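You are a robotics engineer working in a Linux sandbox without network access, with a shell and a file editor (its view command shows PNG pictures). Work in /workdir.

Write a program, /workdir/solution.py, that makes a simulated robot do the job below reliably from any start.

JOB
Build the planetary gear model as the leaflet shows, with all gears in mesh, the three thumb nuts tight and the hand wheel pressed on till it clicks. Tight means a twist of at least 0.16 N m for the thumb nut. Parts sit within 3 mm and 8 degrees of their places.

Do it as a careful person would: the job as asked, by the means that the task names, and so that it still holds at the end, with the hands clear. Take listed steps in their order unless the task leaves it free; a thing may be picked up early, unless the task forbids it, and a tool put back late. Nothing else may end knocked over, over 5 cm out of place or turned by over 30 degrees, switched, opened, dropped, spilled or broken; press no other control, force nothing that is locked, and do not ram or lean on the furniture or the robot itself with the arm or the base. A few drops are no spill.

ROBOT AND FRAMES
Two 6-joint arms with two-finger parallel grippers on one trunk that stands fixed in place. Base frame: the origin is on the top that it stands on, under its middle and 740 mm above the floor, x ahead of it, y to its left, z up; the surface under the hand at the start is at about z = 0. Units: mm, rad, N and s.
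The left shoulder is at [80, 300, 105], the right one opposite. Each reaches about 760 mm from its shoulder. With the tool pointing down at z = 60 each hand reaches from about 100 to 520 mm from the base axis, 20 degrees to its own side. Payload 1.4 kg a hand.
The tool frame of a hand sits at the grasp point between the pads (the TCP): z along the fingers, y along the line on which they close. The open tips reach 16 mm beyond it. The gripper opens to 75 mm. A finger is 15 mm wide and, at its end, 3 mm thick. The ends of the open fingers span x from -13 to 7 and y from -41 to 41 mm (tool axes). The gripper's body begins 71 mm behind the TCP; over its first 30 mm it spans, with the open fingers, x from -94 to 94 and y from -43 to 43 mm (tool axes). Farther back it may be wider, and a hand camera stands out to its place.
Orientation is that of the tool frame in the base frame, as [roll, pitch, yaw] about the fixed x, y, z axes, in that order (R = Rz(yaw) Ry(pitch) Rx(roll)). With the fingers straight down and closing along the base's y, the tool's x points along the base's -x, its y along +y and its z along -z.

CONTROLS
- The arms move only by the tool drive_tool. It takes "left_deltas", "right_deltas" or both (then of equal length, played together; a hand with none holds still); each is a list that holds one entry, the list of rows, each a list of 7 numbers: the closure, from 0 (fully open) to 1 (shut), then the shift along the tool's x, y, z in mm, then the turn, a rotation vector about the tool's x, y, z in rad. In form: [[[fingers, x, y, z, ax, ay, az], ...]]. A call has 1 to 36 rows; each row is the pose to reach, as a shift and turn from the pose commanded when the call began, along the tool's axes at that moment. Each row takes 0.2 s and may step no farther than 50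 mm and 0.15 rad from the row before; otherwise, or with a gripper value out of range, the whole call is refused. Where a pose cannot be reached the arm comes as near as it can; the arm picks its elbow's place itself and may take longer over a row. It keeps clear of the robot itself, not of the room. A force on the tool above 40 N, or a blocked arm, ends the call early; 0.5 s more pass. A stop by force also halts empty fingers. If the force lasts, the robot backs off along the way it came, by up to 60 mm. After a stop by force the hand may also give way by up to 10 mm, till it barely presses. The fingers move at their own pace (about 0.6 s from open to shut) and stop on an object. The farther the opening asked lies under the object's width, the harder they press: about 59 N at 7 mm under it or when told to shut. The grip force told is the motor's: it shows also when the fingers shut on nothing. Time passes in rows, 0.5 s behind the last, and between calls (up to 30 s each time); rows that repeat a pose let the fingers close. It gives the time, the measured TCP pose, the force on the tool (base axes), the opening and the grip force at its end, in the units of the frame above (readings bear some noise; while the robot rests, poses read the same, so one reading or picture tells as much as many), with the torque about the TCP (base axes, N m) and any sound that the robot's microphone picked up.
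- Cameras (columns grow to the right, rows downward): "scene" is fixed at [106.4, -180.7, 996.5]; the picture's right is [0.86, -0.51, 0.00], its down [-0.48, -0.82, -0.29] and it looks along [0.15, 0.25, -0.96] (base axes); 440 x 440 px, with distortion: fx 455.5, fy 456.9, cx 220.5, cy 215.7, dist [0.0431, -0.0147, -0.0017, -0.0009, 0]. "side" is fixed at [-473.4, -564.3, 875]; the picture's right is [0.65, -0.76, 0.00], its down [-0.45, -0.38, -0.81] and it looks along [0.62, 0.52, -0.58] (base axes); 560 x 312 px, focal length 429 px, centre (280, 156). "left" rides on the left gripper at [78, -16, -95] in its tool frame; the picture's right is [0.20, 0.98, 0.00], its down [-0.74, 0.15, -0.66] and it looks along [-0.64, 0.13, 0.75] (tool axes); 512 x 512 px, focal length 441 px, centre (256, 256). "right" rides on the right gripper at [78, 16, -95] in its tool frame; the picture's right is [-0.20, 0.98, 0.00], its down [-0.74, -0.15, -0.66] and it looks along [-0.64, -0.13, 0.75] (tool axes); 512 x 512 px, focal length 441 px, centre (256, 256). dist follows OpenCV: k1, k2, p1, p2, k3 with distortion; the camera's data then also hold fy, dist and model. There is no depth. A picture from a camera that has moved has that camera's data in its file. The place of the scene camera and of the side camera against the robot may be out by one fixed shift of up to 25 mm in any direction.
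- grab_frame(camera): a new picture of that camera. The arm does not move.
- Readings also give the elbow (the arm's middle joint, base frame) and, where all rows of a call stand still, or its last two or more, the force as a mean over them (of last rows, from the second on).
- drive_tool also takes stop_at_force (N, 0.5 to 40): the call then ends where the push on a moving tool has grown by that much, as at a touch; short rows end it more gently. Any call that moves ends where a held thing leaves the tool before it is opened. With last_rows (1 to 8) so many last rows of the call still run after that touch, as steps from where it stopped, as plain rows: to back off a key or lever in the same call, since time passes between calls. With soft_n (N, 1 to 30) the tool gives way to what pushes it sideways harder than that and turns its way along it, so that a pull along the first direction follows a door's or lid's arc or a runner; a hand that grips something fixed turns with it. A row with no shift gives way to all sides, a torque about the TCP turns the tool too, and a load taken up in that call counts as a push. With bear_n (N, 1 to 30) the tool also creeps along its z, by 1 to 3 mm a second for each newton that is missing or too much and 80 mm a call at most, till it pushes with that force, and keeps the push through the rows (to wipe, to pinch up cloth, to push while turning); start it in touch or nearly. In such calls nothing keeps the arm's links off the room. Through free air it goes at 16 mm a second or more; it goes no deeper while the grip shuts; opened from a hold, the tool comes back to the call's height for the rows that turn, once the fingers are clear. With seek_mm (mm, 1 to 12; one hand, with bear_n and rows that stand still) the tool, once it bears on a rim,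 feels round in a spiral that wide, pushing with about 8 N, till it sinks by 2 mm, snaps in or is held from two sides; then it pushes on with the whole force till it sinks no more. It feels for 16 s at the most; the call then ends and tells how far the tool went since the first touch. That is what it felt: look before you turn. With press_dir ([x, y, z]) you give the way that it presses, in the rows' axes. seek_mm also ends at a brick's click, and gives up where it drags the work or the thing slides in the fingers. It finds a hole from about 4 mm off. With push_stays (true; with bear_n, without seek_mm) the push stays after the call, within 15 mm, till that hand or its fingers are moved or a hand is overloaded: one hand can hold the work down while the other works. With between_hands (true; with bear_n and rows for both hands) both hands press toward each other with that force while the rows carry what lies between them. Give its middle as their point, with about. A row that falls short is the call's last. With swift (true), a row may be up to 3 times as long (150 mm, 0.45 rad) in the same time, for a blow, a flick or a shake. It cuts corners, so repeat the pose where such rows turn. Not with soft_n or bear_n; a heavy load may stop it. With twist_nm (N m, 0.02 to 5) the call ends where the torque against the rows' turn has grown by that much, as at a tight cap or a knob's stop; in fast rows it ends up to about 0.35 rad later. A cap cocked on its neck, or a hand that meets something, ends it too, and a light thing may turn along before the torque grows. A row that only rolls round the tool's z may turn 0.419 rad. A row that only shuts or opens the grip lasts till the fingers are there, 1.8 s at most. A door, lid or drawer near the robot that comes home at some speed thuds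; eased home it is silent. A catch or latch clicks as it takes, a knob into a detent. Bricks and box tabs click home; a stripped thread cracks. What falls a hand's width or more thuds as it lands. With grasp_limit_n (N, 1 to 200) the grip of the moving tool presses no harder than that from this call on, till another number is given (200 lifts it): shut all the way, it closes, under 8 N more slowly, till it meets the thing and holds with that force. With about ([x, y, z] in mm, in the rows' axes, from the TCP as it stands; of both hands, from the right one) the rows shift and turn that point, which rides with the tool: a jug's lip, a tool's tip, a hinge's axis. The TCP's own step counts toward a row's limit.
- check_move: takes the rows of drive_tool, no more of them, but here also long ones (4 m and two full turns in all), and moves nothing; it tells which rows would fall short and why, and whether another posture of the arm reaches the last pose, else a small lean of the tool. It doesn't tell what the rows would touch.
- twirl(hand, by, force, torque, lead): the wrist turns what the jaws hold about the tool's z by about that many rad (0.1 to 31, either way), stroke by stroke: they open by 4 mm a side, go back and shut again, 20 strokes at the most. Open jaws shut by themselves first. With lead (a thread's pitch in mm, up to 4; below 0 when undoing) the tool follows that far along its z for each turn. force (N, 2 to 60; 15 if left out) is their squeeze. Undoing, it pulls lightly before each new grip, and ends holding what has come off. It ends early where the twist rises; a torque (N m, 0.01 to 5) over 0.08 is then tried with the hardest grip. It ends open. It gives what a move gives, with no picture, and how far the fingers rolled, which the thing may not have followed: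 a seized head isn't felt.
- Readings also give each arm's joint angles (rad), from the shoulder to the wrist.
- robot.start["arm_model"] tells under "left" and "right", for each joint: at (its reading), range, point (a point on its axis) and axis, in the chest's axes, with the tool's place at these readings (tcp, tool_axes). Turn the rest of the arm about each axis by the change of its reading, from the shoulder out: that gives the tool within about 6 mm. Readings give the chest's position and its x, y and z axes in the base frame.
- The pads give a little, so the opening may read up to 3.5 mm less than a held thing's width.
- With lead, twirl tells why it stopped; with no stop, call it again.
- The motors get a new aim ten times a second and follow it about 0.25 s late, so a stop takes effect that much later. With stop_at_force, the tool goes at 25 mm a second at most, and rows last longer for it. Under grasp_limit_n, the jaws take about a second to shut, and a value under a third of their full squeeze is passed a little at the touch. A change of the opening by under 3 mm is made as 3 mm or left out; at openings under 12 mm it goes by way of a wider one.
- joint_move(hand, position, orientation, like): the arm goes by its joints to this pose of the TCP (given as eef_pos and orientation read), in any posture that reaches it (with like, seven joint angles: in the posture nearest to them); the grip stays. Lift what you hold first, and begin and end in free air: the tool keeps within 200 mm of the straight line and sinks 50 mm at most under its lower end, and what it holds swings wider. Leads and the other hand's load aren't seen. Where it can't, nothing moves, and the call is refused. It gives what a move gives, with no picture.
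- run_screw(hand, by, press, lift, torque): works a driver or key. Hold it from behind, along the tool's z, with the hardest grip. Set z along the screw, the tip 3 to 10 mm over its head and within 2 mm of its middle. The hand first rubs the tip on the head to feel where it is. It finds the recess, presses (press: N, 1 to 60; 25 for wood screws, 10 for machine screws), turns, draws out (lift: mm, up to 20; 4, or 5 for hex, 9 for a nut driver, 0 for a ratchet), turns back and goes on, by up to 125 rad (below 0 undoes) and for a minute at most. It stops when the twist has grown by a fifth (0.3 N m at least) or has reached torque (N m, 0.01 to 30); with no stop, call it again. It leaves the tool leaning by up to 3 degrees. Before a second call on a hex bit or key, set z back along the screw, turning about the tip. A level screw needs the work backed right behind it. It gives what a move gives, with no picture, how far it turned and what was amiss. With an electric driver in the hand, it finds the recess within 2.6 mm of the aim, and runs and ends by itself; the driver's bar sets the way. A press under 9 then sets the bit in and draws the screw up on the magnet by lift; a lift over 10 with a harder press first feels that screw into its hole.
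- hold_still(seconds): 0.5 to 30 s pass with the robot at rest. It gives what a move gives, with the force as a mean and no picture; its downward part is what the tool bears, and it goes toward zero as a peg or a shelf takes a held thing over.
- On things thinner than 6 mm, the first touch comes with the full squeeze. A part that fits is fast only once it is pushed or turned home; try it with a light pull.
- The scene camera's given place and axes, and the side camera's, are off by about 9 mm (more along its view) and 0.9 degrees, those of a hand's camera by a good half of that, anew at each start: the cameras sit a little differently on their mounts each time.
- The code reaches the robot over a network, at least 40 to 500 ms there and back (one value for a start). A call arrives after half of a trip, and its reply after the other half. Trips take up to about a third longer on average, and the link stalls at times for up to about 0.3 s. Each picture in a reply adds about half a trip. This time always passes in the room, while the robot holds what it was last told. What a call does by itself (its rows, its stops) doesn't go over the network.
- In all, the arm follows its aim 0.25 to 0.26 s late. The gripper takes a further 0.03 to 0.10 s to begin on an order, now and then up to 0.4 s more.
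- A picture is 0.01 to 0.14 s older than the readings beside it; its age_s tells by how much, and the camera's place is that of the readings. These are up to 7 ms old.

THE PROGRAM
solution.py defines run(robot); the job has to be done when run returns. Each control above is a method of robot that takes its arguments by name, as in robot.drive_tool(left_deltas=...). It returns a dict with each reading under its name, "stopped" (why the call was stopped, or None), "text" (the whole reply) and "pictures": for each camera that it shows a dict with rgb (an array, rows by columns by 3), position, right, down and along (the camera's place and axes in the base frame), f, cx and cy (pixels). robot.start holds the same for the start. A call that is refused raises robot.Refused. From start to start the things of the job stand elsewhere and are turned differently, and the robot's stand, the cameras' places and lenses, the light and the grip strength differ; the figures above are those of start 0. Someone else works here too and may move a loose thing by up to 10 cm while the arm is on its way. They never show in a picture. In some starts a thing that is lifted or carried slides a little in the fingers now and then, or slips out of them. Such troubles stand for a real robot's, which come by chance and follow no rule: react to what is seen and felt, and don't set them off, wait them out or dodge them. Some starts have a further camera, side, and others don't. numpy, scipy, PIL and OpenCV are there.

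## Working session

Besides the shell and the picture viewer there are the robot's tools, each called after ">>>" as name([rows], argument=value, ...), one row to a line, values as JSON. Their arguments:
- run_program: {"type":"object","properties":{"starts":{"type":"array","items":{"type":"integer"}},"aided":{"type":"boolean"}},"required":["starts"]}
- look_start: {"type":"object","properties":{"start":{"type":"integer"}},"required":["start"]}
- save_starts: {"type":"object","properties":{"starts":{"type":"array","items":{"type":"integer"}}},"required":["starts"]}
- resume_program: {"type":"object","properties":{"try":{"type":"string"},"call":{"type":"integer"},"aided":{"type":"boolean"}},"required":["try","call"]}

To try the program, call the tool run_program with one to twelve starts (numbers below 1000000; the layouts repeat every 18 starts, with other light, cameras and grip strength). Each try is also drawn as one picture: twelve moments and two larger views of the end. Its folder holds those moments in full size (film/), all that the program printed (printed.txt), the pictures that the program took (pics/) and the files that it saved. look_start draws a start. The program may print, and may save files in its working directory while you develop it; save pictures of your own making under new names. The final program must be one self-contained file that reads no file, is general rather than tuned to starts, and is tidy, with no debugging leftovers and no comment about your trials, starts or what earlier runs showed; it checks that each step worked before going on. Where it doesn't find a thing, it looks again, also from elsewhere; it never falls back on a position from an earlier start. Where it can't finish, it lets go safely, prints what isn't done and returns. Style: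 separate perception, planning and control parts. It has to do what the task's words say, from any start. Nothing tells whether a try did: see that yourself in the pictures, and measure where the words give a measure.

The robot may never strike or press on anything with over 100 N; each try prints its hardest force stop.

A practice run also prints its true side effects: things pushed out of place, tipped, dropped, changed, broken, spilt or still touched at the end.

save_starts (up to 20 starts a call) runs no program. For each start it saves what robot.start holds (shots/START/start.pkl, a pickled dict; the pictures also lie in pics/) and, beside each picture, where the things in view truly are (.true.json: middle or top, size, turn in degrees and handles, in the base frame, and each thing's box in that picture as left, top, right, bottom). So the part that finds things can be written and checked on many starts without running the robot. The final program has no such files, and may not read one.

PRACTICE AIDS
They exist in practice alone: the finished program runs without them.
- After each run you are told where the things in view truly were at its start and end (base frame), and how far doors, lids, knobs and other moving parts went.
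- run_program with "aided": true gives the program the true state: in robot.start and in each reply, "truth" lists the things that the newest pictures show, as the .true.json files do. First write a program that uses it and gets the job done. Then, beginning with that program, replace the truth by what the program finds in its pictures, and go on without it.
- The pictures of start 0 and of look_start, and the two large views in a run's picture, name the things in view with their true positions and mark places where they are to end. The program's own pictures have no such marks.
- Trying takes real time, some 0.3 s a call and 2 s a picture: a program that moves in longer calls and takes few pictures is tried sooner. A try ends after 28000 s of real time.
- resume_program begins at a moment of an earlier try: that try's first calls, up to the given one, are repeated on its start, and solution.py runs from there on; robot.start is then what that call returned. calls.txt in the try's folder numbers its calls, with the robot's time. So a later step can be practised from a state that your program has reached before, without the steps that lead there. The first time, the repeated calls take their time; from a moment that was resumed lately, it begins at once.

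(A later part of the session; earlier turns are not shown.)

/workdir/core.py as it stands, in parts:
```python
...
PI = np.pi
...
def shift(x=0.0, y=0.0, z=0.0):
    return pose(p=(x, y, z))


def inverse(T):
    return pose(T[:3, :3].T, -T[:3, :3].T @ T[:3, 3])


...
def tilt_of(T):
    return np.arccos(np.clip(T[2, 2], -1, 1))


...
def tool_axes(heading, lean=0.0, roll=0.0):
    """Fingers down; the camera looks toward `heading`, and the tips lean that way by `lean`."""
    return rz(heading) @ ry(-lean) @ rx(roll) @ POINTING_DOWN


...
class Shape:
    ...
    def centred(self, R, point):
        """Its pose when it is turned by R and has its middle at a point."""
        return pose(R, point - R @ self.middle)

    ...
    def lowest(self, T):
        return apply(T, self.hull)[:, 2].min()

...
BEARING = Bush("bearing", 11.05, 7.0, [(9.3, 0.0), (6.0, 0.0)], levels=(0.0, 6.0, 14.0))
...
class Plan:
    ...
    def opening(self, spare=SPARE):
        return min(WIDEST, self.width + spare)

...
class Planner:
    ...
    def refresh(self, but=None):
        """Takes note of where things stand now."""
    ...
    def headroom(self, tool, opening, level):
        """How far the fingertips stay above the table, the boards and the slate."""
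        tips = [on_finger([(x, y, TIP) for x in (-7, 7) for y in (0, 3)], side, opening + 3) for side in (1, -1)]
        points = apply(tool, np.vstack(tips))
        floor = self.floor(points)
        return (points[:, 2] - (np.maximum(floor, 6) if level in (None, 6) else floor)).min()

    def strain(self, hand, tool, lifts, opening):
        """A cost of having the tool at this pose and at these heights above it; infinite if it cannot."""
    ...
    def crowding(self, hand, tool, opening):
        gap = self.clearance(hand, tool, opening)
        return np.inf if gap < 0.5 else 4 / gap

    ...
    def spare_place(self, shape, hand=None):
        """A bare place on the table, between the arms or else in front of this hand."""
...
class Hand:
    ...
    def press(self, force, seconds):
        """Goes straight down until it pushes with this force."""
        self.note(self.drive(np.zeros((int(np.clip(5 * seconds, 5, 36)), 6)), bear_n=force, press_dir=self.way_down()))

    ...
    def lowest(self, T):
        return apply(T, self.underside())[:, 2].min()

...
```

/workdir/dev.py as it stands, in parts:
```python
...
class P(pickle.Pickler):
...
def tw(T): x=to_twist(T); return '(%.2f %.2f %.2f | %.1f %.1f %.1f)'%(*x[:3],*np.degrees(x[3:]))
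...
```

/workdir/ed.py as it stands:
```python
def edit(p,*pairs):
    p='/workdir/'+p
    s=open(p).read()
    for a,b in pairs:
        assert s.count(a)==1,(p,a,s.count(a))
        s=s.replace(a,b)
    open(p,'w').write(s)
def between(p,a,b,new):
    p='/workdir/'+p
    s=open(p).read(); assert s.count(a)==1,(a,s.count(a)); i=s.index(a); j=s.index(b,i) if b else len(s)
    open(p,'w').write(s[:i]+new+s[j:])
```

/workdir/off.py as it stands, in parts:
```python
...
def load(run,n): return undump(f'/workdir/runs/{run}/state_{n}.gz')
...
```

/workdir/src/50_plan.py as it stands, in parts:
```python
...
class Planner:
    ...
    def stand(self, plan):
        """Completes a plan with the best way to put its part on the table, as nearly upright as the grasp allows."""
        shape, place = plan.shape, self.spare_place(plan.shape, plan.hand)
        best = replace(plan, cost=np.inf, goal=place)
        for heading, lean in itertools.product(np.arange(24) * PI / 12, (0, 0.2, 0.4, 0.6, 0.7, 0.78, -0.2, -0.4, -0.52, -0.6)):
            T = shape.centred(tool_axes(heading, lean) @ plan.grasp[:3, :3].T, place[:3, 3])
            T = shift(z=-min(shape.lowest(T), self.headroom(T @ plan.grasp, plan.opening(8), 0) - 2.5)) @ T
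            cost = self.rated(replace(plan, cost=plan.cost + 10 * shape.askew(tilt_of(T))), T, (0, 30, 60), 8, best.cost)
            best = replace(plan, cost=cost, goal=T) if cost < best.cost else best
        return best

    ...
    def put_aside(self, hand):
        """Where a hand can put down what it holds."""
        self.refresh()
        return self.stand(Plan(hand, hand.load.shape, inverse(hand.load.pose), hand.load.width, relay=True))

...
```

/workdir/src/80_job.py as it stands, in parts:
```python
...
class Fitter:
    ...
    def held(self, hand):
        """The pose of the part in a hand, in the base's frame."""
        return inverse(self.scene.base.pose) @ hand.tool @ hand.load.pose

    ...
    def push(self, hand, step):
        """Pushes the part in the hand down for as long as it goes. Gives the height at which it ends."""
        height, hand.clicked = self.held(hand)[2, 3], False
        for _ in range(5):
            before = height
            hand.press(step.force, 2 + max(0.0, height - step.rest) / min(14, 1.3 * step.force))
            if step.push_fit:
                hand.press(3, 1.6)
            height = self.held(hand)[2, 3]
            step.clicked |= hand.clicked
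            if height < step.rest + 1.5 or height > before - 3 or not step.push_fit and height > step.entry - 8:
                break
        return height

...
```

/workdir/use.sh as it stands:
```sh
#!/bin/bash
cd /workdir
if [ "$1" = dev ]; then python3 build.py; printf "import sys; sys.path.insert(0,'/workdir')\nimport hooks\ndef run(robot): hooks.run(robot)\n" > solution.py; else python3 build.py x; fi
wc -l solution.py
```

```bash
cd /workdir && cat src/45*.py
```

```text
def trust(thing):
    """The evidence that a part is where the map has it."""
    return sum(max(score - 0.5, -0.12) for score in thing.scores.values())


class Floor:
    """What the table top looks like from above: bare, covered by a wooden board, or neither."""
    ORIGIN, GRAIN, SIZE = np.array([-60.0, -700.0]), 3.0, (240, 480)

    def __init__(self):
        self.votes = np.zeros((3, *self.SIZE), np.float32)
        self.points = np.dstack([*np.indices(self.SIZE) * self.GRAIN + self.ORIGIN[:, None, None], np.full(self.SIZE, 4.0)])

    def add(self, view):
        points = apply(inverse(view.camera), self.points)
        uv = view.picture.project(points)
        weight = view.picture.shows(uv) * (points[..., 2] > 20) * ramp(norm(points, axis=2), 450, 200) ** 2
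        r, g, b = np.moveaxis(sample(view.picture.image, uv), 2, 0) + 1
        wood = (b / r < 0.7) & (g / r < 0.9) & (g / r > 0.55) & (r > 35)
        bare = (np.abs(b / r - 1) < 0.22) & (np.abs(g / r - 1) < 0.14) & (r > 45)
        self.votes += weight * np.array([bare, wood, ~(wood | bare)])

    def at(self, grid, points):
        cells = np.clip(np.round((np.asarray(points)[..., :2] - self.ORIGIN) / self.GRAIN).astype(int), 0, np.array(self.SIZE) - 1)
        return grid[cells[..., 0], cells[..., 1]]

    def heights(self):
        wood = np.uint8(self.votes[1] > self.votes[0])
        wood = cv2.morphologyEx(cv2.morphologyEx(wood, cv2.MORPH_OPEN, np.ones((3, 3))), cv2.MORPH_CLOSE, np.ones((13, 13)))
        return 6.0 * cv2.morphologyEx(wood, cv2.MORPH_OPEN, np.ones((17, 17)))

    def coverage(self):
        return cv2.blur(np.minimum(self.votes.sum(0), 1), (41, 41))

    def room(self):
        """The distance from each cell to the nearest one that is not bare table."""
        bare = np.uint8(self.votes[0] > self.votes[1] + self.votes[2])
        return self.GRAIN * cv2.distanceTransform(cv2.morphologyEx(bare, cv2.MORPH_CLOSE, np.ones((2, 2))), cv2.DIST_L2, 3)


class Room:
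    """What stands round the work: the bench to its left, the leaflet behind it, the wall to its right."""

    def __init__(self):
        self.middle = self.bench = None
        self.doubt = 12.0       # how far the bench may be from where it is taken to be

    def place(self, base):
        self.middle, self.bench = base[:2], shift(base[0], base[1] + 403, Bench.top)

    def find_bench(self, view):
        """Measures where the bench stands. Tells whether the view shows it."""
        fit = fit_shape(view.picture, Bench(), inverse(view.camera) @ self.bench, np.diag([10, 8, 2, 0.005, 0.005, 0.03]) ** 2)
        if fit.seen < 0.5 or fit.score < 0.3:
            return False
        self.bench, self.doubt = view.camera @ fit.pose, 4.0
        return True

    def gap(self, balls):
        """How far these balls keep from all this."""
        if self.middle is None:
            return np.inf
        x, y, z = (apply(inverse(self.bench), balls[:, :3]) + (self.doubt, self.doubt, 0)).T
        bench, upon_bench = beyond(-x, -y, z), beyond(55 - x, 30 - y, z - 120)
        x, y, z = (balls[:, :3] - (*self.middle, 0)).T
        leaflet_stand = beyond(0.9 * (185 + 0.5 * z - x), np.abs(y) - 250, z - 290)
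        return (np.min([bench, upon_bench, leaflet_stand, y + 630], 0) - balls[:, 3]).min()

    def overlap(self, point, radius):
        """How far a circle round a point has to move to the right to be clear of the bench."""
        if self.middle is None:
            return 0.0
        x, y, _ = apply(inverse(self.bench), point) + self.doubt
        return max(0.0, y + np.sqrt(radius ** 2 - min(x, 0) ** 2)) if x > -radius else 0.0


class Scene:
    """Keeps track of the base and of the loose parts through the views of both hands."""

    def __init__(self, arms):
        self.map, self.floor, self.room = Map(arms), Floor(), Room()
        self.model, self.base = Base(), None
        self.greys = {}         # for each calibrated arm, the colours in which its camera saw the slate
        self.misses = []        # places at which a part could not be taken
        self.dim = []           # places at which a part shows only faintly

    @property
    def parts(self):
        return [thing for thing in self.map.things if thing is not self.base]

    def bodies(self, but=None):
        """Everything known to stand about, as (shape, pose)."""
        return [(t.shape, t.pose) for t in self.map.things if t is not but and (t is self.base or trust(t) > 0)]

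    def in_front(self, view, but=None, extra=()):
        """The bodies near a view's line of sight, in the camera's frame."""
        back = inverse(view.camera)
        bodies = [(shape, back @ T) for shape, T in [*self.bodies(but), *extra]]
        return [(shape, T) for shape, T in bodies if T[2, 3] > 0 and (np.abs(T[:2, 3]) < 0.6 * T[2, 3] + 1.5 * shape.radius).all()]

    def track(self, view, thing, extra=(), least=0.6):
        """Fits a known thing where it should be in a view. None if it is not in sight."""
        T = inverse(view.camera) @ thing.pose
        if norm(T[:3, 3]) > min(600 if thing is self.base else 430, (view.camera[2, 3] - thing.position[2]) / 0.3):
            return None
        others = self.in_front(view, thing, extra)
        if view.picture.visible(thing.shape, T, others)[1] < least:
            return None
        slack = (0.5, 0.5, 0.5, 0, 0, 0) if thing is self.base else (1.5, 1.5, 1.5, 0.01, 0.01, 0.01)
        fit = fit_shape(view.picture, thing.shape, T, 4 * self.map.doubt(view, thing) + np.diag(slack) ** 2, others)
        fit.score += 0.15 * any(norm(apply(thing.pose, thing.shape.middle) - place) < 8 for place in self.dim)
        return fit

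    def observe(self, view, extra=(), parts=None, shaded=None):
        """Refines the map with what a view shows of the base and of these parts (of all, if none are named).

        `shaded` is a part right under the hand, of which fewer and fainter edges will do."""
        if view not in self.map.views:
            self.map.views.append(view)
        if view.arm not in self.greys and not self.calibrate(view):
            return
        for group in ([self.base], self.parts if parts is None else parts):
            for thing in (t for t in group if t not in view.fits):
                least = 0.2 if thing is self.base else 0.35 if thing is shaded or thing.shape.radius > 40 else 0.6
                fit = self.track(view, thing, extra, least)
                if fit:
                    thing.scores[view.number] = fit.score
                    if fit.score > (0.35 if thing in (self.base, shaded) else 0.48):
                        view.fits[thing] = fit
            self.map.solve(1)
        if self.base in view.fits and not self.model.mounted:
            self.balance(view)

    def calibrate(self, view):
        """Ties an arm to the map by a first sight of the base."""
        fit = find_base(view.picture, view.camera, self.model, loose=True)
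        if fit:
            self.base = self.base or self.map.add(self.model, view.camera @ fit.pose)
            view.fits[self.base], self.greys[view.arm] = fit, []
            self.map.solve(4)
            self.room.place(self.base.position)
        return fit is not None

    def refind_base(self, view, extra=(), anywhere=False):
        """Looks for a base that has been moved: close by, or anywhere in the view. Tells whether it is found."""
        others = self.in_front(view, self.base, extra)
        spread = (8, 8, 1, 0.005, 0.005, 0.08)
        fit = fit_shape(view.picture, self.model, inverse(view.camera) @ self.base.pose, np.diag(spread) ** 2, others)
        if fit.score < 0.38 and anywhere:
            fit = find_base(view.picture, view.camera, self.model, False, others) or fit
        if fit.score < 0.38 or fit.seen < 0.2:
            return False
        view.fits[self.renew(self.base, spread, view.camera @ fit.pose)] = fit
        self.map.views += [view] * (view not in self.map.views)
        self.map.solve(2)
        return True

    def balance(self, view):
        uv = view.picture.project(apply(view.fits[self.base].pose, arc(58, 0, 10)[:, :3]))
        uv = uv[view.picture.shows(uv)]
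        if len(uv) > 15:
            grey = np.median(sample(view.picture.rgb, uv[None])[0], 0) + 1.0
            self.greys[view.arm].append(grey / grey.mean())
            view.arm.balance = 1 / np.median(self.greys[view.arm], 0)

    def explore(self, view, shapes, raised=0.0, tumbled=False):
        """Adds the parts of these shapes that a view shows and the map lacks: on the table, or raised on the base."""
        def wanted(shape, T):
            known = any(t.shape is shape and norm(t.position[:2] - T[:2, 3]) < 1.5 * shape.radius for t in self.parts)
            supported = not raised or norm(T[:2, 3] - self.base.position[:2]) < 100
            resting = -10 < shape.lowest(T) - raised < 32 and (tumbled or tilt_of(T) < 0.8)
            on_robot = norm(T[:2, 3]) < 50 or any((np.abs(T[:2, 3] - arm.linkage.foot[:2]) < (30, 100)).all() for arm in self.map.arms)
            free = -50 < T[0, 3] < 600 and not on_robot and self.room.gap(np.array([(*T[:3, 3], 0)])) > -self.room.doubt
            mounted = any(s is shape and norm((self.base.pose @ seat - T)[:2, 3]) < shape.radius for s, seat in self.model.mounted)
            return not known and supported and resting and free and not mounted

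        for shape, fit in detect(view.picture, view.camera, shapes, wanted, self.in_front(view), raised, tumbled):
            thing = self.map.add(shape, view.camera @ fit.pose, (10, 10, 10, 0.2, 0.2, 0.2))
            thing.scores[view.number], view.fits[thing] = fit.score, fit
        self.map.solve(2)

    def reorient(self, thing, views):
        """Tries a part in all the ways it can lie against these views together, and enters it anew if another is better."""
        shape, middle = thing.shape, apply(thing.pose, thing.shape.middle)
        sights = [(view.picture, inverse(view.camera), self.in_front(view, thing)) for view in views]

        def merit(T):
            return sum(picture.slide(shape, back @ T, 3, others)[0] for picture, back, others in sights)

        turned_over = [thing.pose[:3, :3] @ rx(PI)] * (shape.tumble == PI)
        best = max((shape.centred(R, middle) for R in shape.orientations() + turned_over), key=merit)
        if len(views) > 1 and merit(best) > merit(thing.pose):
            self.discard(thing)
            self.map.add(shape, best, (2, 2, 2, 0.07, 0.07, 0.07))

    def hiding_places(self, views, shape):
        """Clusters of free points on and round the base that have a shape's colour in all views that show them, with these sights."""
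        tints = [cv2.GaussianBlur(np.float32(side_colour(shape)(view.picture.image)), (0, 0), 5) for view in views]
        for cell in np.mgrid[-120:121:16, -120:121:16, -13:36:16].reshape(3, -1).T:
            local = cell + np.mgrid[-7:8:2, -7:8:2, -7:8:2].reshape(3, -1).T
            slate = beyond(*(np.abs(local[:, :2]) - Base.radius).T, local[:, 2])
            points, sights = apply(self.base.pose, local), []
            free = np.minimum(slate, to_tubes(local, self.model.tubes()).min(0)) > 4
            for view, tint in zip(views, tints):
                back, eye = inverse(view.camera), apply(inverse(self.base.pose), view.camera[:3, 3])
                uv = view.picture.project(apply(back, points))
                shown = free & view.picture.shows(uv)
                if shown.any():
                    shown &= ~self.model.hides(local, eye, 0)
                    free &= ~shown | (sample(tint, uv[None]).ravel() > 0.8)
                    sights.append((view.picture, back, shown))
            free &= sum(shown for *_, shown in sights) >= 3
            if free.any():
                yield points[free], [(picture, back, shown[free]) for picture, back, shown in sights if shown[free].any()]

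    def comb(self, views, shape):
        """Enters the likeliest part of a shape on or beside the base that these views show only when taken together."""
        starts = sorted((fit_jointly(sights, shape, points) for points, sights in self.hiding_places(views, shape)),
                        key=lambda start: -start[0])
        tried, best = [], (0.0, None)
        for _, T in starts:
            middle = apply(T, shape.middle)
            if len(tried) < 8 and all(norm(middle[:2] - place[:2]) > 9 for place in tried + self.misses):
                tried.append(middle)
                self.dim.append(middle)
                thing = self.map.add(shape, T, (2, 2, 2, 0.15, 0.15, 0.15))
                for view in views:
                    self.observe(view, parts=[thing])
                best = max(best, (trust(thing) * (len(thing.scores) > 2), thing.pose), key=lambda item: item[0])
                self.discard(thing)
                self.dim.pop()
        if best[1] is not None:
            self.dim.append(apply(best[1], shape.middle))
            self.map.add(shape, best[1], (2, 2, 2, 0.1, 0.1, 0.1))

    def note_part(self, shape, T):
        """Enters a part that a hand has left at T."""
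        self.map.add(shape, T, (2, 2, 1, 0.01, 0.01, 0.03)).scores[None] = 1.5
        self.map.solve(1)

    def missed(self, thing):
        """How often a hand has failed to take a part at this place."""
        return sum(norm(place[:2] - thing.position[:2]) < 8 for place in self.misses)

    def discard(self, thing):
        for view in self.map.views:
            view.fits.pop(thing, None)
        self.map.remove(thing)

    def weed(self):
        """Checks all parts against all open views, and drops those that these do not bear out."""
        for _ in range(2):
            for view in self.map.views:
                self.observe(view)
                view.picture.forget()
            kept = []
            for thing in sorted(self.parts, key=trust, reverse=True):
                clash = any(max(t.shape.radius, thing.shape.radius) < 25 and norm(t.position - thing.position)
                            < 0.8 * (t.shape.radius + thing.shape.radius) for t in kept)
                if trust(thing) > 0 and not clash:
                    kept.append(thing)
                else:
                    self.discard(thing)

    def settle(self):
        """Notes what the open views show of the table top, and closes them."""
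        for view in self.map.views:
            if view.arm in self.greys:
                self.floor.add(view)
                view.picture.forget()
        self.map.fold()

    def renew(self, thing, spread, T=None):
        """Allows for a thing having been moved by about this much, or to T. Gives its new entry in the map."""
        new = self.map.add(thing.shape, thing.pose if T is None else T, spread)
        new.scores = dict(thing.scores)
        self.base = new if thing is self.base else self.base
        self.map.remove(thing)
        return new

    def fit_held(self, view, load):
        """Measures how a part lies in the fingers; it may have slid since it was taken."""
        back, others = inverse(view.arm.mount), self.in_front(view)
        others = [(shape, T) for shape, T in others if shape is self.model]
        to_part = adjoint(pose(load.expected[:3, :3].T))
        firm, slid = (to_part @ np.diag(s) ** 2 @ to_part.T for s in ((0.8, 0.5, 0.7, 0.008, 0.02, 0.05), (4, 1, 4, 0.03, 0.15, 0.15)))
        fit = fit_shape(view.picture, load.shape, back @ load.expected, firm, others, shaded=True)
        other = fit_shape(view.picture, load.shape, back @ load.pose, slid, others, shaded=True)
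        if other.score > fit.score + 0.05 + 0.3 * tilt_of(inverse(fit.pose) @ other.pose):
            fit, load.expected = other, view.arm.mount @ other.pose
        if fit.score > 0.28:
            load.pose = view.arm.mount @ fit.pose
        return fit

    def fit_mounted(self, view, shape, seat, extra=(), turn=0.02, lift=1.0):
        """Fits a part near a seat on the base. Gives its pose in the base's frame, and the fit."""
        rest = Base()
        rest.mounted = [(s, T) for s, T in self.model.mounted if s is not shape or norm(T[:3, 3] - seat[:3, 3]) > 1]
        base = inverse(view.camera) @ self.base.pose
        others = [(rest, base)] + [(s, inverse(view.camera) @ T) for s, T in extra]
        doubt = np.diag([0.6, 0.6, lift, 0.02 * lift, 0.02 * lift, turn]) ** 2
        fit = fit_shape(view.picture, shape, base @ seat, doubt, others, shaded=True)
        return inverse(base) @ fit.pose, fit

    def find_on_pin(self, view, shape, seat, top):
        """The pose, in the base's frame, of a part that is on its pin at any height up to `top`. None if it is not seen."""
        best, least = None, 0.36
        for z in np.arange(0, top - seat[2, 3] + 2, 3):
            T, fit = self.fit_mounted(view, shape, shift(z=z) @ seat, turn=0.15, lift=1.5)
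            if fit.score > least and fit.seen > 0.25:
                best, least = pose(rz(yaw_of(T)), (*seat[:2, 3], T[2, 3])), fit.score + 0.06 * (z == 0)
        return best

    def fit_gears(self, view, extra=()):
        """Measures how the mounted gears are turned. Gives the seats of those in view, each with whether its gear is on it."""
        seats = []
        for k, (shape, T) in enumerate(self.model.mounted):
            if shape in (SUN, PLANET):
                found, fit = self.fit_mounted(view, shape, T, extra, turn=0.15, lift=0.3)
                if fit.score > 0.4 and fit.seen > 0.2:
                    self.model.mounted[k] = shape, pose(rz(yaw_of(found)), T[:3, 3])
                if fit.seen > 0.35 and shape is PLANET:
                    seats.append((k, fit.score > 0.45 and found[2, 3] < T[2, 3] + 1.3))
        return seats


@dataclass
class Load:
    """A part in a hand: its pose in the tool's frame as measured, and as the grasp lets one expect."""
    shape: Shape
    pose: np.ndarray
    expected: np.ndarray
    width: float
```

```bash
cd /workdir && cat > o29.py <<'E'
from off import *
job=load('045_start134',574)
h=next(h for h in job.hands if h.load); P=job.planner
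P.refresh()
print(h.side,h.linkage.foot,tw(h.load.pose),tw(inverse(h.load.pose)))
plan=Plan(h,h.load.shape,inverse(h.load.pose),h.load.width,relay=True)
for place in (P.spare_place(plan.shape,h),P.spare_place(plan.shape)):
  print(place[:3,3])
  shape=plan.shape
  for lean in (0,0.2,0.4):
    row=[]
    for heading in np.arange(24)*PI/12:
        T = shape.centred(tool_axes(heading, lean) @ plan.grasp[:3, :3].T, place[:3, 3])
        T = shift(z=-min(shape.lowest(T), P.headroom(T @ plan.grasp, plan.opening(8), 0) - 2.5)) @ T
        tool=T@plan.grasp
        row.append('%.1f/%.1f'%(P.strain(h,tool,(0,30,60),plan.opening(8)),P.crowding(h,tool,plan.opening(8))))
    print(lean,'tilt %.2f'%tilt_of(T),' '.join(row))
E
python3 o29.py
```

```text
left [ 60.1 300.  104.9] (2.61 58.71 21.78 | -65.0 -155.9 6.9) (-43.05 -39.91 21.93 | 65.0 155.9 -6.9)
[156. 194.   0.]
0 tilt 0.21 inf/0.1 inf/0.1 inf/0.1 inf/0.1 inf/0.1 inf/0.1 inf/0.1 inf/0.1 inf/0.1 inf/0.1 inf/0.1 inf/0.1 inf/0.1 inf/0.1 inf/0.1 inf/0.1 inf/0.1 inf/0.1 inf/0.1 inf/0.1 inf/0.1 inf/0.1 inf/0.1 inf/0.1
0.2 tilt 0.01 inf/0.1 inf/0.1 inf/0.1 inf/0.1 inf/0.1 inf/0.1 inf/0.1 inf/0.1 inf/0.1 inf/0.1 inf/0.1 inf/0.1 inf/0.1 inf/0.1 inf/0.1 inf/0.1 inf/0.1 inf/0.1 inf/0.1 inf/0.1 inf/0.1 inf/0.1 inf/0.1 inf/0.1
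0.4 tilt 0.19 inf/0.1 inf/0.1 inf/0.1 inf/0.1 inf/0.1 inf/0.1 inf/0.1 inf/0.1 inf/0.1 inf/0.1 inf/0.1 inf/0.1 inf/0.1 inf/0.1 inf/0.1 inf/0.1 inf/0.1 inf/0.1 inf/0.1 inf/0.1 inf/0.1 inf/0.1 inf/0.1 inf/0.1
[144.   2.   0.]
0 tilt 0.21 1.0/0.1 1.0/0.1 1.1/0.1 1.6/0.1 inf/0.1 inf/0.1 inf/0.1 inf/0.1 inf/0.1 inf/0.1 inf/0.1 inf/0.1 1.2/0.1 2.3/0.1 inf/0.1 inf/0.1 inf/0.1 1.4/0.1 1.6/0.1 1.6/0.1 0.9/0.1 1.5/0.1 1.1/0.1 0.9/0.1
0.2 tilt 0.01 0.9/0.1 1.0/0.1 1.2/0.1 inf/0.1 inf/0.1 inf/0.1 inf/0.1 inf/0.1 inf/0.1 inf/0.1 inf/0.1 inf/0.1 1.2/0.1 1.1/0.1 1.7/0.1 inf/0.1 inf/0.1 1.4/0.1 2.1/0.1 2.6/0.1 1.0/0.1 inf/0.1 inf/0.1 3.5/0.1
0.4 tilt 0.19 1.2/0.1 1.1/0.1 1.7/0.1 inf/0.1 inf/0.1 inf/0.1 inf/0.1 inf/0.1 inf/0.1 inf/0.2 inf/0.2 inf/0.1 2.3/0.1 1.1/0.1 0.8/0.1 0.8/0.1 0.8/0.1 0.7/0.1 0.9/0.1 3.2/0.1 1.6/0.1 inf/0.1 inf/0.1 inf/0.1
```

```bash
cd /workdir && cat > e.py <<'E'
from ed import *
edit('src/50_plan.py',
('''        shape, place = plan.shape, self.spare_place(plan.shape, plan.hand)
        best = replace(plan, cost=np.inf, goal=place)
        for heading, lean in itertools.product(np.arange(24) * PI / 12, (0, 0.2, 0.4, 0.6, 0.7, 0.78, -0.2, -0.4, -0.52, -0.6)):
''','''        shape, places = plan.shape, [self.spare_place(plan.shape, hand) for hand in (plan.hand, None)]
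        best, leans = replace(plan, cost=np.inf, goal=places[0]), (0, 0.2, 0.4, 0.6, 0.7, 0.78, -0.2, -0.4, -0.52, -0.6)
        for place, heading, lean in itertools.product(places[:1 + (shape.radius > 40)], np.arange(24) * PI / 12, leans):
'''))
edit('src/80_job.py',
('''        height, hand.clicked = self.held(hand)[2, 3], False
''','''        height, hand.clicked = self.held(hand)[2, 3], False
        if step.shape is BEARING and height > step.entry:
            hand.press(7, 1.6)
'''))
E
python3 e.py && ./use.sh dev && python3 lint.py && cat >> o29.py <<'E'
p=P.put_aside(h); print(p.cost,tw(p.goal))
E
python3 o29.py | tail -1; cat reg.py | head -40
```

```text
3 solution.py
unused globals set()
unknown attrs {'drive_tool', '__dict__', 'grab_frame', 'Refused', 'start', 'hold_still'}
unused attrs {'k', 'y'}
long lines []
1.034242131295419 (143.93 2.01 0.50 | 0.2 0.4 45.3)
"""offline planning regression"""
from off import *
import sys
def follow(h,path,**o):
    g=[h.gap(u) for u in map(h.linkage.angles,path) if u is not None]
    h.mingap=min(getattr(h,'mingap',99),min(g)); h.rows=getattr(h,'rows',0)+len(path)
    h.reading=path[-1]; h.u=h.linkage.angles(path[-1]); h.stopped=None; h.fell_short=False; return True
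def grip(h,o,force=200): h.opening=o
Hand.follow=follow; Hand.grip=grip
def sim(job,verbose):
    sc,P=job.scene,job.planner; sc.dim=[]; out=[]; worst=[]
    for h in job.hands:
        h.jitter=np.zeros(6)
        out.append(h.side[0]+' no:'+str([p for p in Scout.SWEEP+Scout.FIND if not h.can_go(h.post(*p))]).replace(' ','')+' bv %d'%sum(h.lookout(sc.base.position,*v) is not None for v in Scout.BASE_VIEWS)
                   +' cam '+str([round(h.gap(h.arm.readings(h.post(*p)))) for p in ((220,10),(130,40),(130,5),(200,25),(170,-5))]))
    print('  ',*out,sep='\n   '); out=[]
    while job.steps:
        step=job.steps[0]
        for _ in range(4):
            try: plan,thing=job.choose(step)
            except Trouble as e:
                out.append('\n  FAIL %s %s %s\n'%(step.name,e,[where(t) for t in sc.parts if t.shape is step.shape])); plan=None; break
            h=plan.hand; job.scout.call(h); h.mingap=99; shape=step.shape
            way,length=plan.approach(thing.pose)
            high,low=(shift(z=z)@thing.pose@shift(*a*way)@plan.grasp for z,a in ((25,20),(0,length+7)))
            w=P.widest(plan,thing,(high,low)); h.spread(w); h.travel(high); h.move(low); h.grip(plan.opening()); h.move(thing.pose@plan.grasp)
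            h.grip(GRIPS[shape][0]); h.load=Load(shape,inverse(plan.grasp),inverse(plan.grasp),1); sc.map.remove(thing); job.fitter.clear_off(h,40)
            if plan.relay: h.travel(shift(z=20)@plan.goal@plan.grasp); h.move(plan.goal@plan.grasp); sc.note_part(shape,plan.goal)
            else:
                seat=pose(rz(yaw_of(inverse(sc.base.pose)@plan.goal)),step.at); h.travel(job.fitter.over(h,seat,max(65,step.entry+12))); h.move(job.fitter.over(h,seat,step.rest))
            h.load=None; h.grip(h.opening+8); job.fitter.clear_off(h,35)
            out.append('%s%s:%.1f%s%s%s'%(shape.name[:2],h.side[0].upper(),plan.cost,'>' if plan.relay else '','/w%d'%w if w<75 else '','/G%.0f'%h.mingap if h.mingap<10 else ''))
            if not plan.relay: break
        if step.shape is NUT:
            h,hd=P.stroke(apply(sc.base.pose,step.at)); out.append('[%s]'%(len(hd) if h else None))
        sc.model.mounted.append((step.shape,shift(*step.at) if plan is None else seat)); job.done.append(job.steps.pop(0))
    print('  ',*out)
if __name__=='__main__':
    for a in sys.argv[1:]:
        run,n=a.split(':'); job=load(run,int(n)); t=time.time()
```

```bash
cd /workdir && cat > e.py <<'E'
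from ed import *
edit('src/50_plan.py',
('''places[:1 + (shape.radius > 40)], np''','''places, np'''))
E
python3 e.py && ./use.sh dev && python3 lint.py && cat src/00*.py src/10*.py src/20*.py
```

```text
3 solution.py
unused globals set()
unknown attrs {'grab_frame', 'drive_tool', 'Refused', 'hold_still', 'start', '__dict__'}
unused attrs {'y', 'k'}
long lines []
"""Builds the planetary gear model with two arms and their hand cameras.

Lengths are in mm, angles in rad, forces in N. A pose is a 4 x 4 matrix.
The frame of a part lies in the middle of its underside, z up.
"""
import contextlib
import itertools
from dataclasses import dataclass, field, replace
from functools import cached_property

import cv2
import numpy as np
from scipy.spatial.transform import Rotation


# ======================================================================
# Geometry
# ======================================================================

PI = np.pi
UP = np.array([0.0, 0.0, 1.0])
POINTING_DOWN = np.diag([-1.0, 1.0, -1.0])
norm = np.linalg.norm


def rotation(vector):
    return cv2.Rodrigues(np.array(vector, float))[0]


def rotation_vector(R):
    return Rotation.from_matrix(R).as_rotvec()


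def rx(a):
    return rotation((a, 0, 0))


def ry(a):
    return rotation((0, a, 0))


def rz(a):
    return rotation((0, 0, a))


def pose(R=None, p=(0, 0, 0)):
    T = np.eye(4)
    if R is not None:
        T[:3, :3] = R
    T[:3, 3] = p
    return T


def shift(x=0.0, y=0.0, z=0.0):
    return pose(p=(x, y, z))


def inverse(T):
    return pose(T[:3, :3].T, -T[:3, :3].T @ T[:3, 3])


def apply(T, points):
    return np.asarray(points, float) @ T[:3, :3].T + T[:3, 3]


def from_twist(x):
    return pose(rotation(x[3:]), x[:3])


def to_twist(T):
    return np.r_[T[:3, 3], rotation_vector(T[:3, :3])]


def skew(v):
    return np.array([[0, -v[2], v[1]], [v[2], 0, -v[0]], [-v[1], v[0], 0]])


def adjoint(T):
    """Turns a small twist in the frame T into one in T's parent frame."""
    A = np.zeros((6, 6))
    A[:3, :3] = A[3:, 3:] = T[:3, :3]
    A[:3, 3:] = skew(T[:3, 3]) @ T[:3, :3]
    return A


def wrap(angle, period=2 * PI):
    return (angle + period / 2) % period - period / 2


def bearing_of(v):
    return np.arctan2(v[1], v[0])


def yaw_of(T):
    return bearing_of(T[:3, 0])


def tilt_of(T):
    return np.arccos(np.clip(T[2, 2], -1, 1))


def ray(angle):
    return np.array([np.cos(angle), np.sin(angle), 0.0])


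def tool_axes(heading, lean=0.0, roll=0.0):
    """Fingers down; the camera looks toward `heading`, and the tips lean that way by `lean`."""
    return rz(heading) @ ry(-lean) @ rx(roll) @ POINTING_DOWN


def moved(T, balls):
    """Balls, given as rows of x, y, z and radius, in T's parent frame."""
    return np.c_[apply(T, balls[:, :3]), balls[:, 3]]


def to_segment(points, a, b):
    along = np.subtract(b, a)
    return norm(points - a - np.clip((points - a) @ along / (along @ along), 0, 1)[:, None] * along, axis=1)


def beyond(*excesses):
    """The signed distance to a block, from how far points lie outside it along each of its axes."""
    return norm(np.maximum(excesses, 0), axis=0) + np.minimum(np.max(excesses, 0), 0)


def to_tubes(points, tubes):
    """The distances from points to upright tubes that reach down without end: one row for each tube."""
    x, y, inner, outer, _, top = np.array(tubes).T[:, :, None]
    r = np.hypot(points[:, 0] - x, points[:, 1] - y)
    return beyond(np.maximum(r - outer, inner - r), points[:, 2] - top)


def information(*sigmas):
    return np.diag(1 / np.square(sigmas))


class Linkage:
    """Closed-form kinematics of an arm: turns about z, y, y, y, x and z."""

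    def __init__(self, model, chest):
        joints = [0, 1, 3, 4, 5, 6]
        point = np.array(model["point"])[joints] + chest
        axis = np.array(model["axis"])[joints]
        tool = pose(Rotation.from_matrix(np.array(model["tool_axes"]).T).as_matrix(), np.array(model["tcp"]) + chest)
        wrist = point[5] + axis[5] * ((point[4] - point[5]) @ axis[5])
        self.foot = np.r_[point[0, :2], point[1, 2]]
        self.collar = norm(point[1] - self.foot)
        self.lengths = norm([point[2] - point[1], point[3] - point[2], wrist - point[3]], axis=1)
        self.hand = tool[:3, :3].T @ (tool[:3, 3] - wrist)
        sense = np.sign(np.sum(self.chain(self.angles(tool))[1] * axis, 1))
        travel = (np.array(model["range"])[joints] - np.array(model["at"])[joints, None]) * sense[:, None]
        self.low, self.high = (self.angles(tool)[:, None] + np.sort(travel)).T

    def chain(self, u, stretch=0.0):
        """The tool's pose, the joints' axes and a point on each of them."""
        upper, fore, neck = self.lengths + stretch
        out, side = ray(u[0]), ray(u[0] + PI / 2)
        pitch = np.cumsum(u[1:4])
        along = np.outer(np.cos(pitch), out) - np.outer(np.sin(pitch), UP)
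        shoulder = self.foot + self.collar * out
        elbow = shoulder + upper * along[0]
        knuckle = elbow + fore * along[1]
        R = rz(u[0]) @ ry(pitch[2])
        wrist = knuckle - neck * R[:, 2]
        R = R @ rx(u[4]) @ rz(u[5])
        axes = np.array([UP, side, side, side, along[2], R[:, 2]])
        R = R @ POINTING_DOWN
        return pose(R, wrist + R @ self.hand), axes, np.array([self.foot, shoulder, elbow, knuckle, wrist, wrist])

    def angles(self, T, stretch=0.0):
        """Joint angles for a pose of the tool, or None if it is too far away."""
        upper, fore, neck = self.lengths + stretch
        wrist = T[:3, 3] - T[:3, :3] @ self.hand - self.foot
        turn = bearing_of(wrist)
        M = rz(-turn) @ T[:3, :3] @ POINTING_DOWN
        pitch = np.arctan2(M[0, 2], M[2, 2])
        x = np.hypot(wrist[0], wrist[1]) - self.collar + neck * np.sin(pitch)
        z = wrist[2] + neck * np.cos(pitch)
        cosine = (x * x + z * z - upper ** 2 - fore ** 2) / (2 * upper * fore)
        if abs(cosine) > 1:
            return None
        bend = np.arccos(cosine)
        lift = -np.arctan2(z, x) - np.arctan2(fore * np.sin(bend), upper + fore * cosine)
        return np.array([turn, lift, bend, pitch - lift - bend,
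                         -np.arcsin(np.clip(M[1, 2], -1, 1)), np.arctan2(M[1, 0], M[1, 1])])

    def margin(self, u):
        """How far the joints are from their ends and from a stretched elbow."""
        if u is None:
            return -1.0
        return min((u - self.low).min(), (self.high - u).min(), (u[2] - 0.35) / 2)


# ======================================================================
# Shapes: what the parts look like. An edge is a row of (point, tangent).
# ======================================================================

def line(a, b, step):
    a, b = np.array(a, float), np.array(b, float)
    length = norm(b - a)
    n = max(1, int(round(length / step)))
    return np.c_[a + (np.arange(n)[:, None] + 0.5) / n * (b - a), np.tile((b - a) / length, (n, 1))]


def arc(r, z, step, middle=0.0, span=2 * PI, centre=(0, 0)):
    n = max(1, int(round(r * span / step)))
    a = middle + ((np.arange(n) + 0.5) / n - 0.5) * span
    return np.c_[centre[0] + r * np.cos(a), centre[1] + r * np.sin(a), z + 0 * a, -np.sin(a), np.cos(a), 0 * a]


def near_arc(r, z, step, eye, centre=(0, 0), far=False):
    return arc(r, z, step, bearing_of(eye[:2] - centre) + PI * far, 2.7, centre)


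def rim(r, z, step, eye, facing):
    """The outer circle of a face that looks up (1) or down (-1): all of it if the face is seen, else its near side."""
    return arc(r, z, step) if (eye[2] - z) * facing > 0 else near_arc(r, z, step, eye)


def flanks(r, z0, z1, step, eye, centre=(0, 0)):
    """The two lines along which a cylinder's side turns out of sight."""
    d = eye[:2] - centre
    half = np.arccos(min(1, r / max(norm(d), 1e-6)))
    a, b = (np.r_[centre, 0] + r * ray(bearing_of(d) + s * half) for s in (1, -1))
    return np.r_[line(a + z0 * UP, a + z1 * UP, step), line(b + z1 * UP, b + z0 * UP, step)]


def repeated(edges, count):
    turns = [rz(2 * PI * k / count).T for k in range(count)]
    return np.vstack([np.c_[edges[:, :3] @ R, edges[:, 3:] @ R] for R in turns])


def teeth(count, root, tip, root_half, tip_half, z, step):
    """The face outline of a gear that has a tooth on its x axis."""
    return repeated(np.r_[
        line((root, -root_half, z), (tip, -tip_half, z), step), line((tip, tip_half, z), (root, root_half, z), step),
        arc(np.hypot(root, root_half), z, step, PI / count, 2 * PI / count - 2.6 * root_half / root)], count)


def behind_tubes(points, eye, tubes):
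    """Which points are hidden by upright tubes (x, y, inner radius, outer radius, bottom, top)."""
    x, y, inner, outer, z0, z1 = np.array(tubes, float).T[:, :, None]
    d = eye - points
    rise = np.where(np.abs(d[:, 2]) < 1e-6, 1e-6, d[:, 2])
    s0, s1 = np.clip(np.sort([(z0 - points[:, 2]) / rise, (z1 - points[:, 2]) / rise], 0), 0, 1)
    ox, oy = points[:, 0] - x, points[:, 1] - y
    nearest = np.clip(-(ox * d[:, 0] + oy * d[:, 1]) / (d[:, 0] ** 2 + d[:, 1] ** 2 + 1e-9), s0, s1)
    r0, r1, least = (np.hypot(ox + s * d[:, 0], oy + s * d[:, 1]) for s in (s0, s1, nearest))
    return ((s1 > s0) & (least < outer) & (np.maximum(r0, r1) > inner)).any(0)


class Shape:
    name = ""
    radius = height = 0.0
    period = 0.0            # the turn that maps it onto itself; 0 if it is round
    levels = (0.0, 6.0)     # heights at which it may rest: table and parts board
    face = None             # height of the face by which it is found, if not the top
    foot = 0.0              # height at which its full width begins
    tumble = PI / 2         # how far it can lie from upright; past a right angle only if its two ends differ
    dark = False            # whether it is darker than anything behind it
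    crank = 0.0             # the height of a handle that stands somewhere on its top

    def tubes(self):
        """Tubes that make up the body."""
        return [(0, 0, -1, self.radius, 0, self.height)]

    def edges(self, eye, step):
        raise NotImplementedError

    def plainness(self, eye):
        """How well its outline shows from this side, against that of other shapes."""
        return 1.0

    def steady_edges(self, eye, step):
        """The edges that stay where they are when the part turns on its seat."""
        return self.edges(eye, step)

    def hides(self, points, eye, grow):
        return behind_tubes(points, eye, np.array(self.tubes()) + np.array([0, 0, -1, 1, -1, 1]) * grow)

    def outline(self, eye, step):
        edges = self.edges(eye, step)
        return edges[~self.hides(edges[:, :3], eye, -0.6)]

    def against_background(self, edges, eye):
        """Those of these edges that do not have the part itself behind them."""
        return edges[~self.hides(edges[:, :3], -10 * eye, -0.6)]

    @cached_property
    def hull(self):
        """Points on the outside of the body."""
        return np.vstack([arc(r, z, r / 3, centre=(x, y))[:, :3] for x, y, _, r, *ends in self.tubes() for z in ends])

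    @property
    def middle(self):
        return (self.foot + self.height) / 2 * UP

    def centred(self, R, point):
        """Its pose when it is turned by R and has its middle at a point."""
        return pose(R, point - R @ self.middle)

    def askew(self, tilt):
        """How far it is from upright at this tilt."""
        return min(tilt, PI - tilt) if self.tumble <= PI / 2 else tilt

    def lowest(self, T):
        return apply(T, self.hull)[:, 2].min()

    def orientations(self):
        """A coarse grid of all the ways in which it can lie."""
        spins = np.arange(0, self.period, min(PI / 18, self.period / 2)) if self.period else [0.0]
        return [rz(way) @ ry(tilt) @ rz(spin - way) for tilt in np.arange(0, self.tumble + 0.1, PI / 10) for spin in spins
                for way in np.linspace(0, 2 * PI, int(1 + 20 * abs(np.sin(tilt))), endpoint=False)]


class Bush(Shape):
    """A round part with a bore and like ends. `circles` (radius, depth) are seen on its faces."""

    def __init__(self, name, radius, height, circles, foot=0.0, levels=Shape.levels):
        self.name, self.radius, self.height = name, radius, height
        self.circles, self.foot, self.levels = circles, foot, levels

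    def tubes(self):
        return [(0, 0, 4.3, self.radius, self.foot, self.height)]

    def edges(self, eye, step):
        r, h = self.radius, self.height
        faces = [arc(r, h - depth if eye[2] > h else depth, step) for r, depth in self.circles if not 0 < eye[2] < h]
        return np.vstack([rim(r, h, step, eye, 1), rim(r, self.foot, step, eye, -1),
                          flanks(r, self.foot + 0.5, h - 0.5, step, eye), *faces])


class Nut(Bush):
    tumble, hub = PI, 8.0

    def tubes(self):
        return super().tubes() + [(0, 0, 4.3, self.hub, 0, self.foot)]

    def from_above(self, eye):
        return eye[2] > self.height + 0.3 * norm(eye)

    def plainness(self, eye):
        return 1.0 if self.from_above(eye) else 0.88

    def edges(self, eye, step):
        if self.from_above(eye):
            return super().edges(eye, step)
        hub = np.r_[arc(self.hub - 0.3, 0.3, step), flanks(self.hub, 0.5, self.foot - 0.5, step, eye)]
        steps = [near_arc(self.hub, z, step, eye) for z in (0.3, self.foot - 0.5) if eye[2] < -0.6 * norm(eye)]
        return np.vstack([super().edges(eye, step), self.against_background(hub, eye), *steps])


class Planet(Shape):
    name, radius, height, period, tumble = "planet gear", 20.5, 12.0, PI / 6, PI
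    tooth = (14.42, 20.15, 1.85, 0.69)
    bore, pocket = 7.45, 11.1

    def tubes(self):
        return [(0, 0, self.bore, 18.0, 0, self.height)]

    def edge_on(self, eye):
        return abs(eye[2] - self.height / 2) < 0.2 * norm(eye)

    def plainness(self, eye):
        return 0.8 if self.edge_on(eye) else 1.0

    def all_teeth(self, step):
        tips = repeated(line((self.tooth[1], 0, 1), (self.tooth[1], 0, self.height - 1), step), 12)
        return np.vstack([teeth(12, *self.tooth, z, step) for z in (0, self.height)] + [tips])

    def edges(self, eye, step):
        if self.edge_on(eye):
            return self.against_background(self.all_teeth(step), eye)
        radius, z = (self.bore, self.height) if eye[2] > 0 else (self.pocket, 0)
        return np.r_[teeth(12, *self.tooth, z, step), arc(radius, z, step)]

    def steady_edges(self, eye, step):
        return arc(self.bore, self.height, step)


class Sun(Shape):
    name, radius, height, period, face = "sun gear", 20.5, 46.0, PI / 6, 12.0
    shaft, shoulder, stub, crown, tumble = 7.9, 36.0, 4.9, 3.8, 2.1

    def tubes(self):
        return [(0, 0, -1, 18.0, 0, self.face), (0, 0, -1, self.shaft + 0.3, 0, self.shoulder),
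                (0, 0, -1, self.stub, 0, self.height - 0.6)]

    def plainness(self, eye):
        return 0.8

    def edges(self, eye, step):
        if eye[2] > self.face + 0.45 * norm(eye):
            return np.r_[teeth(12, *Planet.tooth, self.face, step), self.steady_edges(eye, step)]
        edges = np.r_[PLANET.all_teeth(step), arc(self.shaft - 0.4, self.shoulder, step), arc(self.crown, self.height, step),
                      self.steady_edges(eye, step)]
        return np.vstack([self.against_background(edges, eye), *[arc(4.2, 0, step)] * int(eye[2] < -0.2 * norm(eye))])

    def steady_edges(self, eye, step):
        steep = eye[2] - self.height > norm(eye[:2])
        return np.r_[near_arc(self.shaft, self.face, step, eye),
                     flanks(self.shaft, self.face + 1, self.shoulder - 1, step, eye),
                     flanks(self.stub, self.shoulder + 1, self.height - 1.5, step, eye),
                     near_arc(*((self.stub, self.height - 1.1) if steep else (self.crown, self.height)), step, eye, far=True)]


class Ring(Shape):
    name, radius, height, period, tumble = "ring gear", 66.0, 20.0, PI / 18, 0.7
    tooth = (57.2, 53.6, 2.62, 1.05)

    def tubes(self):
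        return [(0, 0, 54.0, self.radius, 0, self.height)]

    def edges(self, eye, step):
        r, h = self.radius, self.height
        return np.r_[arc(r, h, step), near_arc(r, 0, step, eye), flanks(r, 1, h - 1, step, eye),
                     teeth(36, *self.tooth, h, step)]

    def steady_edges(self, eye, step):
        return np.zeros((0, 6))


class Bridge(Shape):
    name, radius, height, period, levels = "bridge", 47.0, 6.0, 2 * PI / 3, (0.0, 6.0, 20.0)
    span, end, crotch, hole, bore, tumble = 36.0, 11.0, 17.2, 4.15, 8.3, 0.7

    def tubes(self):
        return [(0, 0, self.bore, 17.0, 0, self.height)] + [
            (*r * ray(k * self.period)[:2], inner, 11.5, 0, self.height)
            for k in range(3) for r, inner in ((22, -1), (self.span, self.hole))]

    def contour(self, z, step):
        corner = self.crotch * ray(PI / 3)
        d = corner - self.span * ray(0)
        half = bearing_of(d) - np.arccos(self.end / norm(d))
        a, b = corner + z * UP, self.span * ray(0) + self.end * ray(half) + z * UP
        mirror = np.array([1, -1, 1])
        return repeated(np.r_[line(a * mirror, b * mirror, step), arc(self.end, z, step, 0, 2 * half, (self.span, 0)),
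                              line(b, a, step)], 3)

    def edges(self, eye, step):
        low = self.contour(0, step)
        sight = (eye - low[:, :3]) / norm(eye)
        return np.r_[self.contour(self.height, step), low[np.cross(sight, low[:, 3:])[:, 2] > 0.25],
                     repeated(arc(self.hole, self.height, step, centre=(self.span, 0)), 3), arc(self.bore, self.height, step)]


class Wheel(Shape):
    """Red all over and with rounded edges, so only its silhouette is plain."""
    name, radius, height, foot = "hand wheel", 21.9, 22.0, 12.7
    fillet, hub, crank, tumble = 1.5, 9.0, 17.0, PI

    def plainness(self, eye):
        return 0.85

    def tubes(self):
        return [(0, 0, -1, self.radius, self.foot, self.height), (0, 0, -1, self.hub, 0, self.foot)]

    def edges(self, eye, step):
        bottom, top = self.foot + self.fillet, self.height - self.fillet
        edges = arc(self.radius - self.fillet, 0, step)
        out, sight = edges[:, :3] / (self.radius - self.fillet), eye - edges[:, :3] - self.middle
        slope = np.arctan(-np.sum(sight * out, 1) / sight[:, 2])[:, None]
        edges[:, :3] += self.fillet * (np.cos(slope) * out + np.sin(slope) * UP) + np.where(slope > 0, top, bottom) * UP
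        below = [rim(self.hub, 0, step, eye, -1)] if eye[2] < 0.4 * norm(eye) else []
        return np.vstack([edges, flanks(self.radius, bottom, top, 2 * step, eye), *below])


class Base(Shape):
    """The slate with its pins. Its frame lies in the middle of its top, x toward a post."""
    name, radius, height, period, levels = "base", 75.0, 0.0, 2 * PI, (25.0,)
    bevel, shank, thread, post_top, thread_foot, pin_top = 1.35, 3.75, 4.03, 51.0, 36.4, 28.0
    posts = [36.0 * ray(k * 2 * PI / 3) for k in range(3)]

    def __init__(self):
        self.mounted = []       # (shape, pose) of the parts that are on it

    def tubes(self):
        pins = [(*p[:2], -1, self.shank, 0, self.post_top - 1) for p in self.posts] + [(0, 0, -1, self.shank, 0, self.pin_top - 2)]
        return pins + [(*apply(T, (x, y, 0))[:2], inner, outer, z0 + T[2, 3], z1 + T[2, 3])
                       for shape, T in self.mounted for x, y, inner, outer, z0, z1 in shape.tubes()]

    def hides(self, points, eye, grow):
        on_top = points + (eye - points) * points[:, 2:] / np.minimum(points[:, 2:] - eye[2], -1)
        return (points[:, 2] < -4) & (np.abs(on_top[:, :2]).max(1) < self.radius + grow) | super().hides(points, eye, grow)

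    def edges(self, eye, step):
        edges = []
        for k in range(4):
            R = rz(k * PI / 2)
            reach, z = (self.radius, -self.bevel) if eye @ R[:, 0] - self.radius + eye[2] > 0 else (self.radius - self.bevel, 0)
            edges.append(line(R @ (reach, -73, z), R @ (reach, 73, z), 2 * step))
        for c in (p[:2] for p in self.posts):
            edges += [flanks(self.shank, 2, self.thread_foot - 1, 2 * step, eye, c), near_arc(self.shank, 0, step, eye, c),
                      flanks(self.thread, self.thread_foot + 1, self.post_top - 2, step, eye, c),
                      near_arc(self.thread, self.thread_foot, step, eye, c), arc(3.0, self.post_top, step, centre=c)]
        edges += [flanks(self.shank, 2, self.pin_top - 3, 2 * step, eye), near_arc(self.shank, 0, step, eye),
                  near_arc(self.shank, self.pin_top - 1.9, step, eye), arc(2.3, self.pin_top, step)]
        for shape, T in self.mounted:
            own = shape.steady_edges(apply(inverse(T), eye), step * (1 if shape is SUN else 2))
            edges.append(np.c_[apply(T, own[:, :3]), own[:, 3:] @ T[:3, :3].T])
        return np.vstack(edges)


class Bench(Shape):
    """The near corner of the wooden bench to the left of the table. Its frame lies on top of that corner."""
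    name, radius, period, top, thickness = "bench", 100.0, 2 * PI, 117.0, 32.0

    def outline(self, eye, step):
        return np.vstack([line((0, 0, z), (*end, z), 2 * step) for z in (0, -self.thickness) for end in ((220, 0), (0, 130))])


SPACER = Bush("spacer", 9.08, 8.0, [(4.08, 0.65)], foot=0.15)
BEARING = Bush("bearing", 11.05, 7.0, [(9.3, 0.0), (6.0, 0.0)], levels=(0.0, 6.0, 14.0))
SLEEVE = Bush("sleeve", 6.5, 18.0, [(4.6, 0.0)])
NUT = Nut("thumb nut", 12.15, 14.4, [(4.0, 0.0)], foot=4.5)
PLANET, SUN, RING, BRIDGE, WHEEL = Planet(), Sun(), Ring(), Bridge(), Wheel()

# Corners of the finger on the tool's +y side; y is counted from its pad.
FINGER = np.array([[-52.1, 2.5, -37.3], [-17.95, 0.1, 0.2], [-4.96, 0.07, 14.7], [5.55, 0, 14.4],
                   [6.0, 2.7, 15.3], [6.1, 7.6, -12.4], [6.4, 23.0, -49.6], [6.2, 3.0, -55.0]])
FINGER_ROOT = np.array([[6, 0, -70], [6, 26, -70], [-70, 0, -60], [-70, 20, -60], [6, 0, -12]])
TIP = 16.0


def on_finger(points, side, opening):
    return np.asarray(points, float) * (1, side, 1) + (0, side * opening / 2, 0)


class Fingers(Shape):
    dark = True

    def __init__(self, opening):
        self.opening = opening

    def outline(self, eye, step):
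        edges = []
        for side in (1, -1):
            corner = on_finger(FINGER, side, self.opening)
            outside = side * eye[1] - self.opening / 2
            pairs = [(3, 4), (4, 5), (5, 6)] + [(0, 1), (1, 2), (2, 3)] * int(outside < -4) + [(7, 3)] * int(outside > 3)
            for a, b in (corner[list(pair[::side])] for pair in pairs):
                edges.append(line(a + 0.08 * (b - a), b - 0.08 * (b - a), step * (1 if min(a[2], b[2]) > 0 else 2.5)))
        return np.vstack(edges)
```

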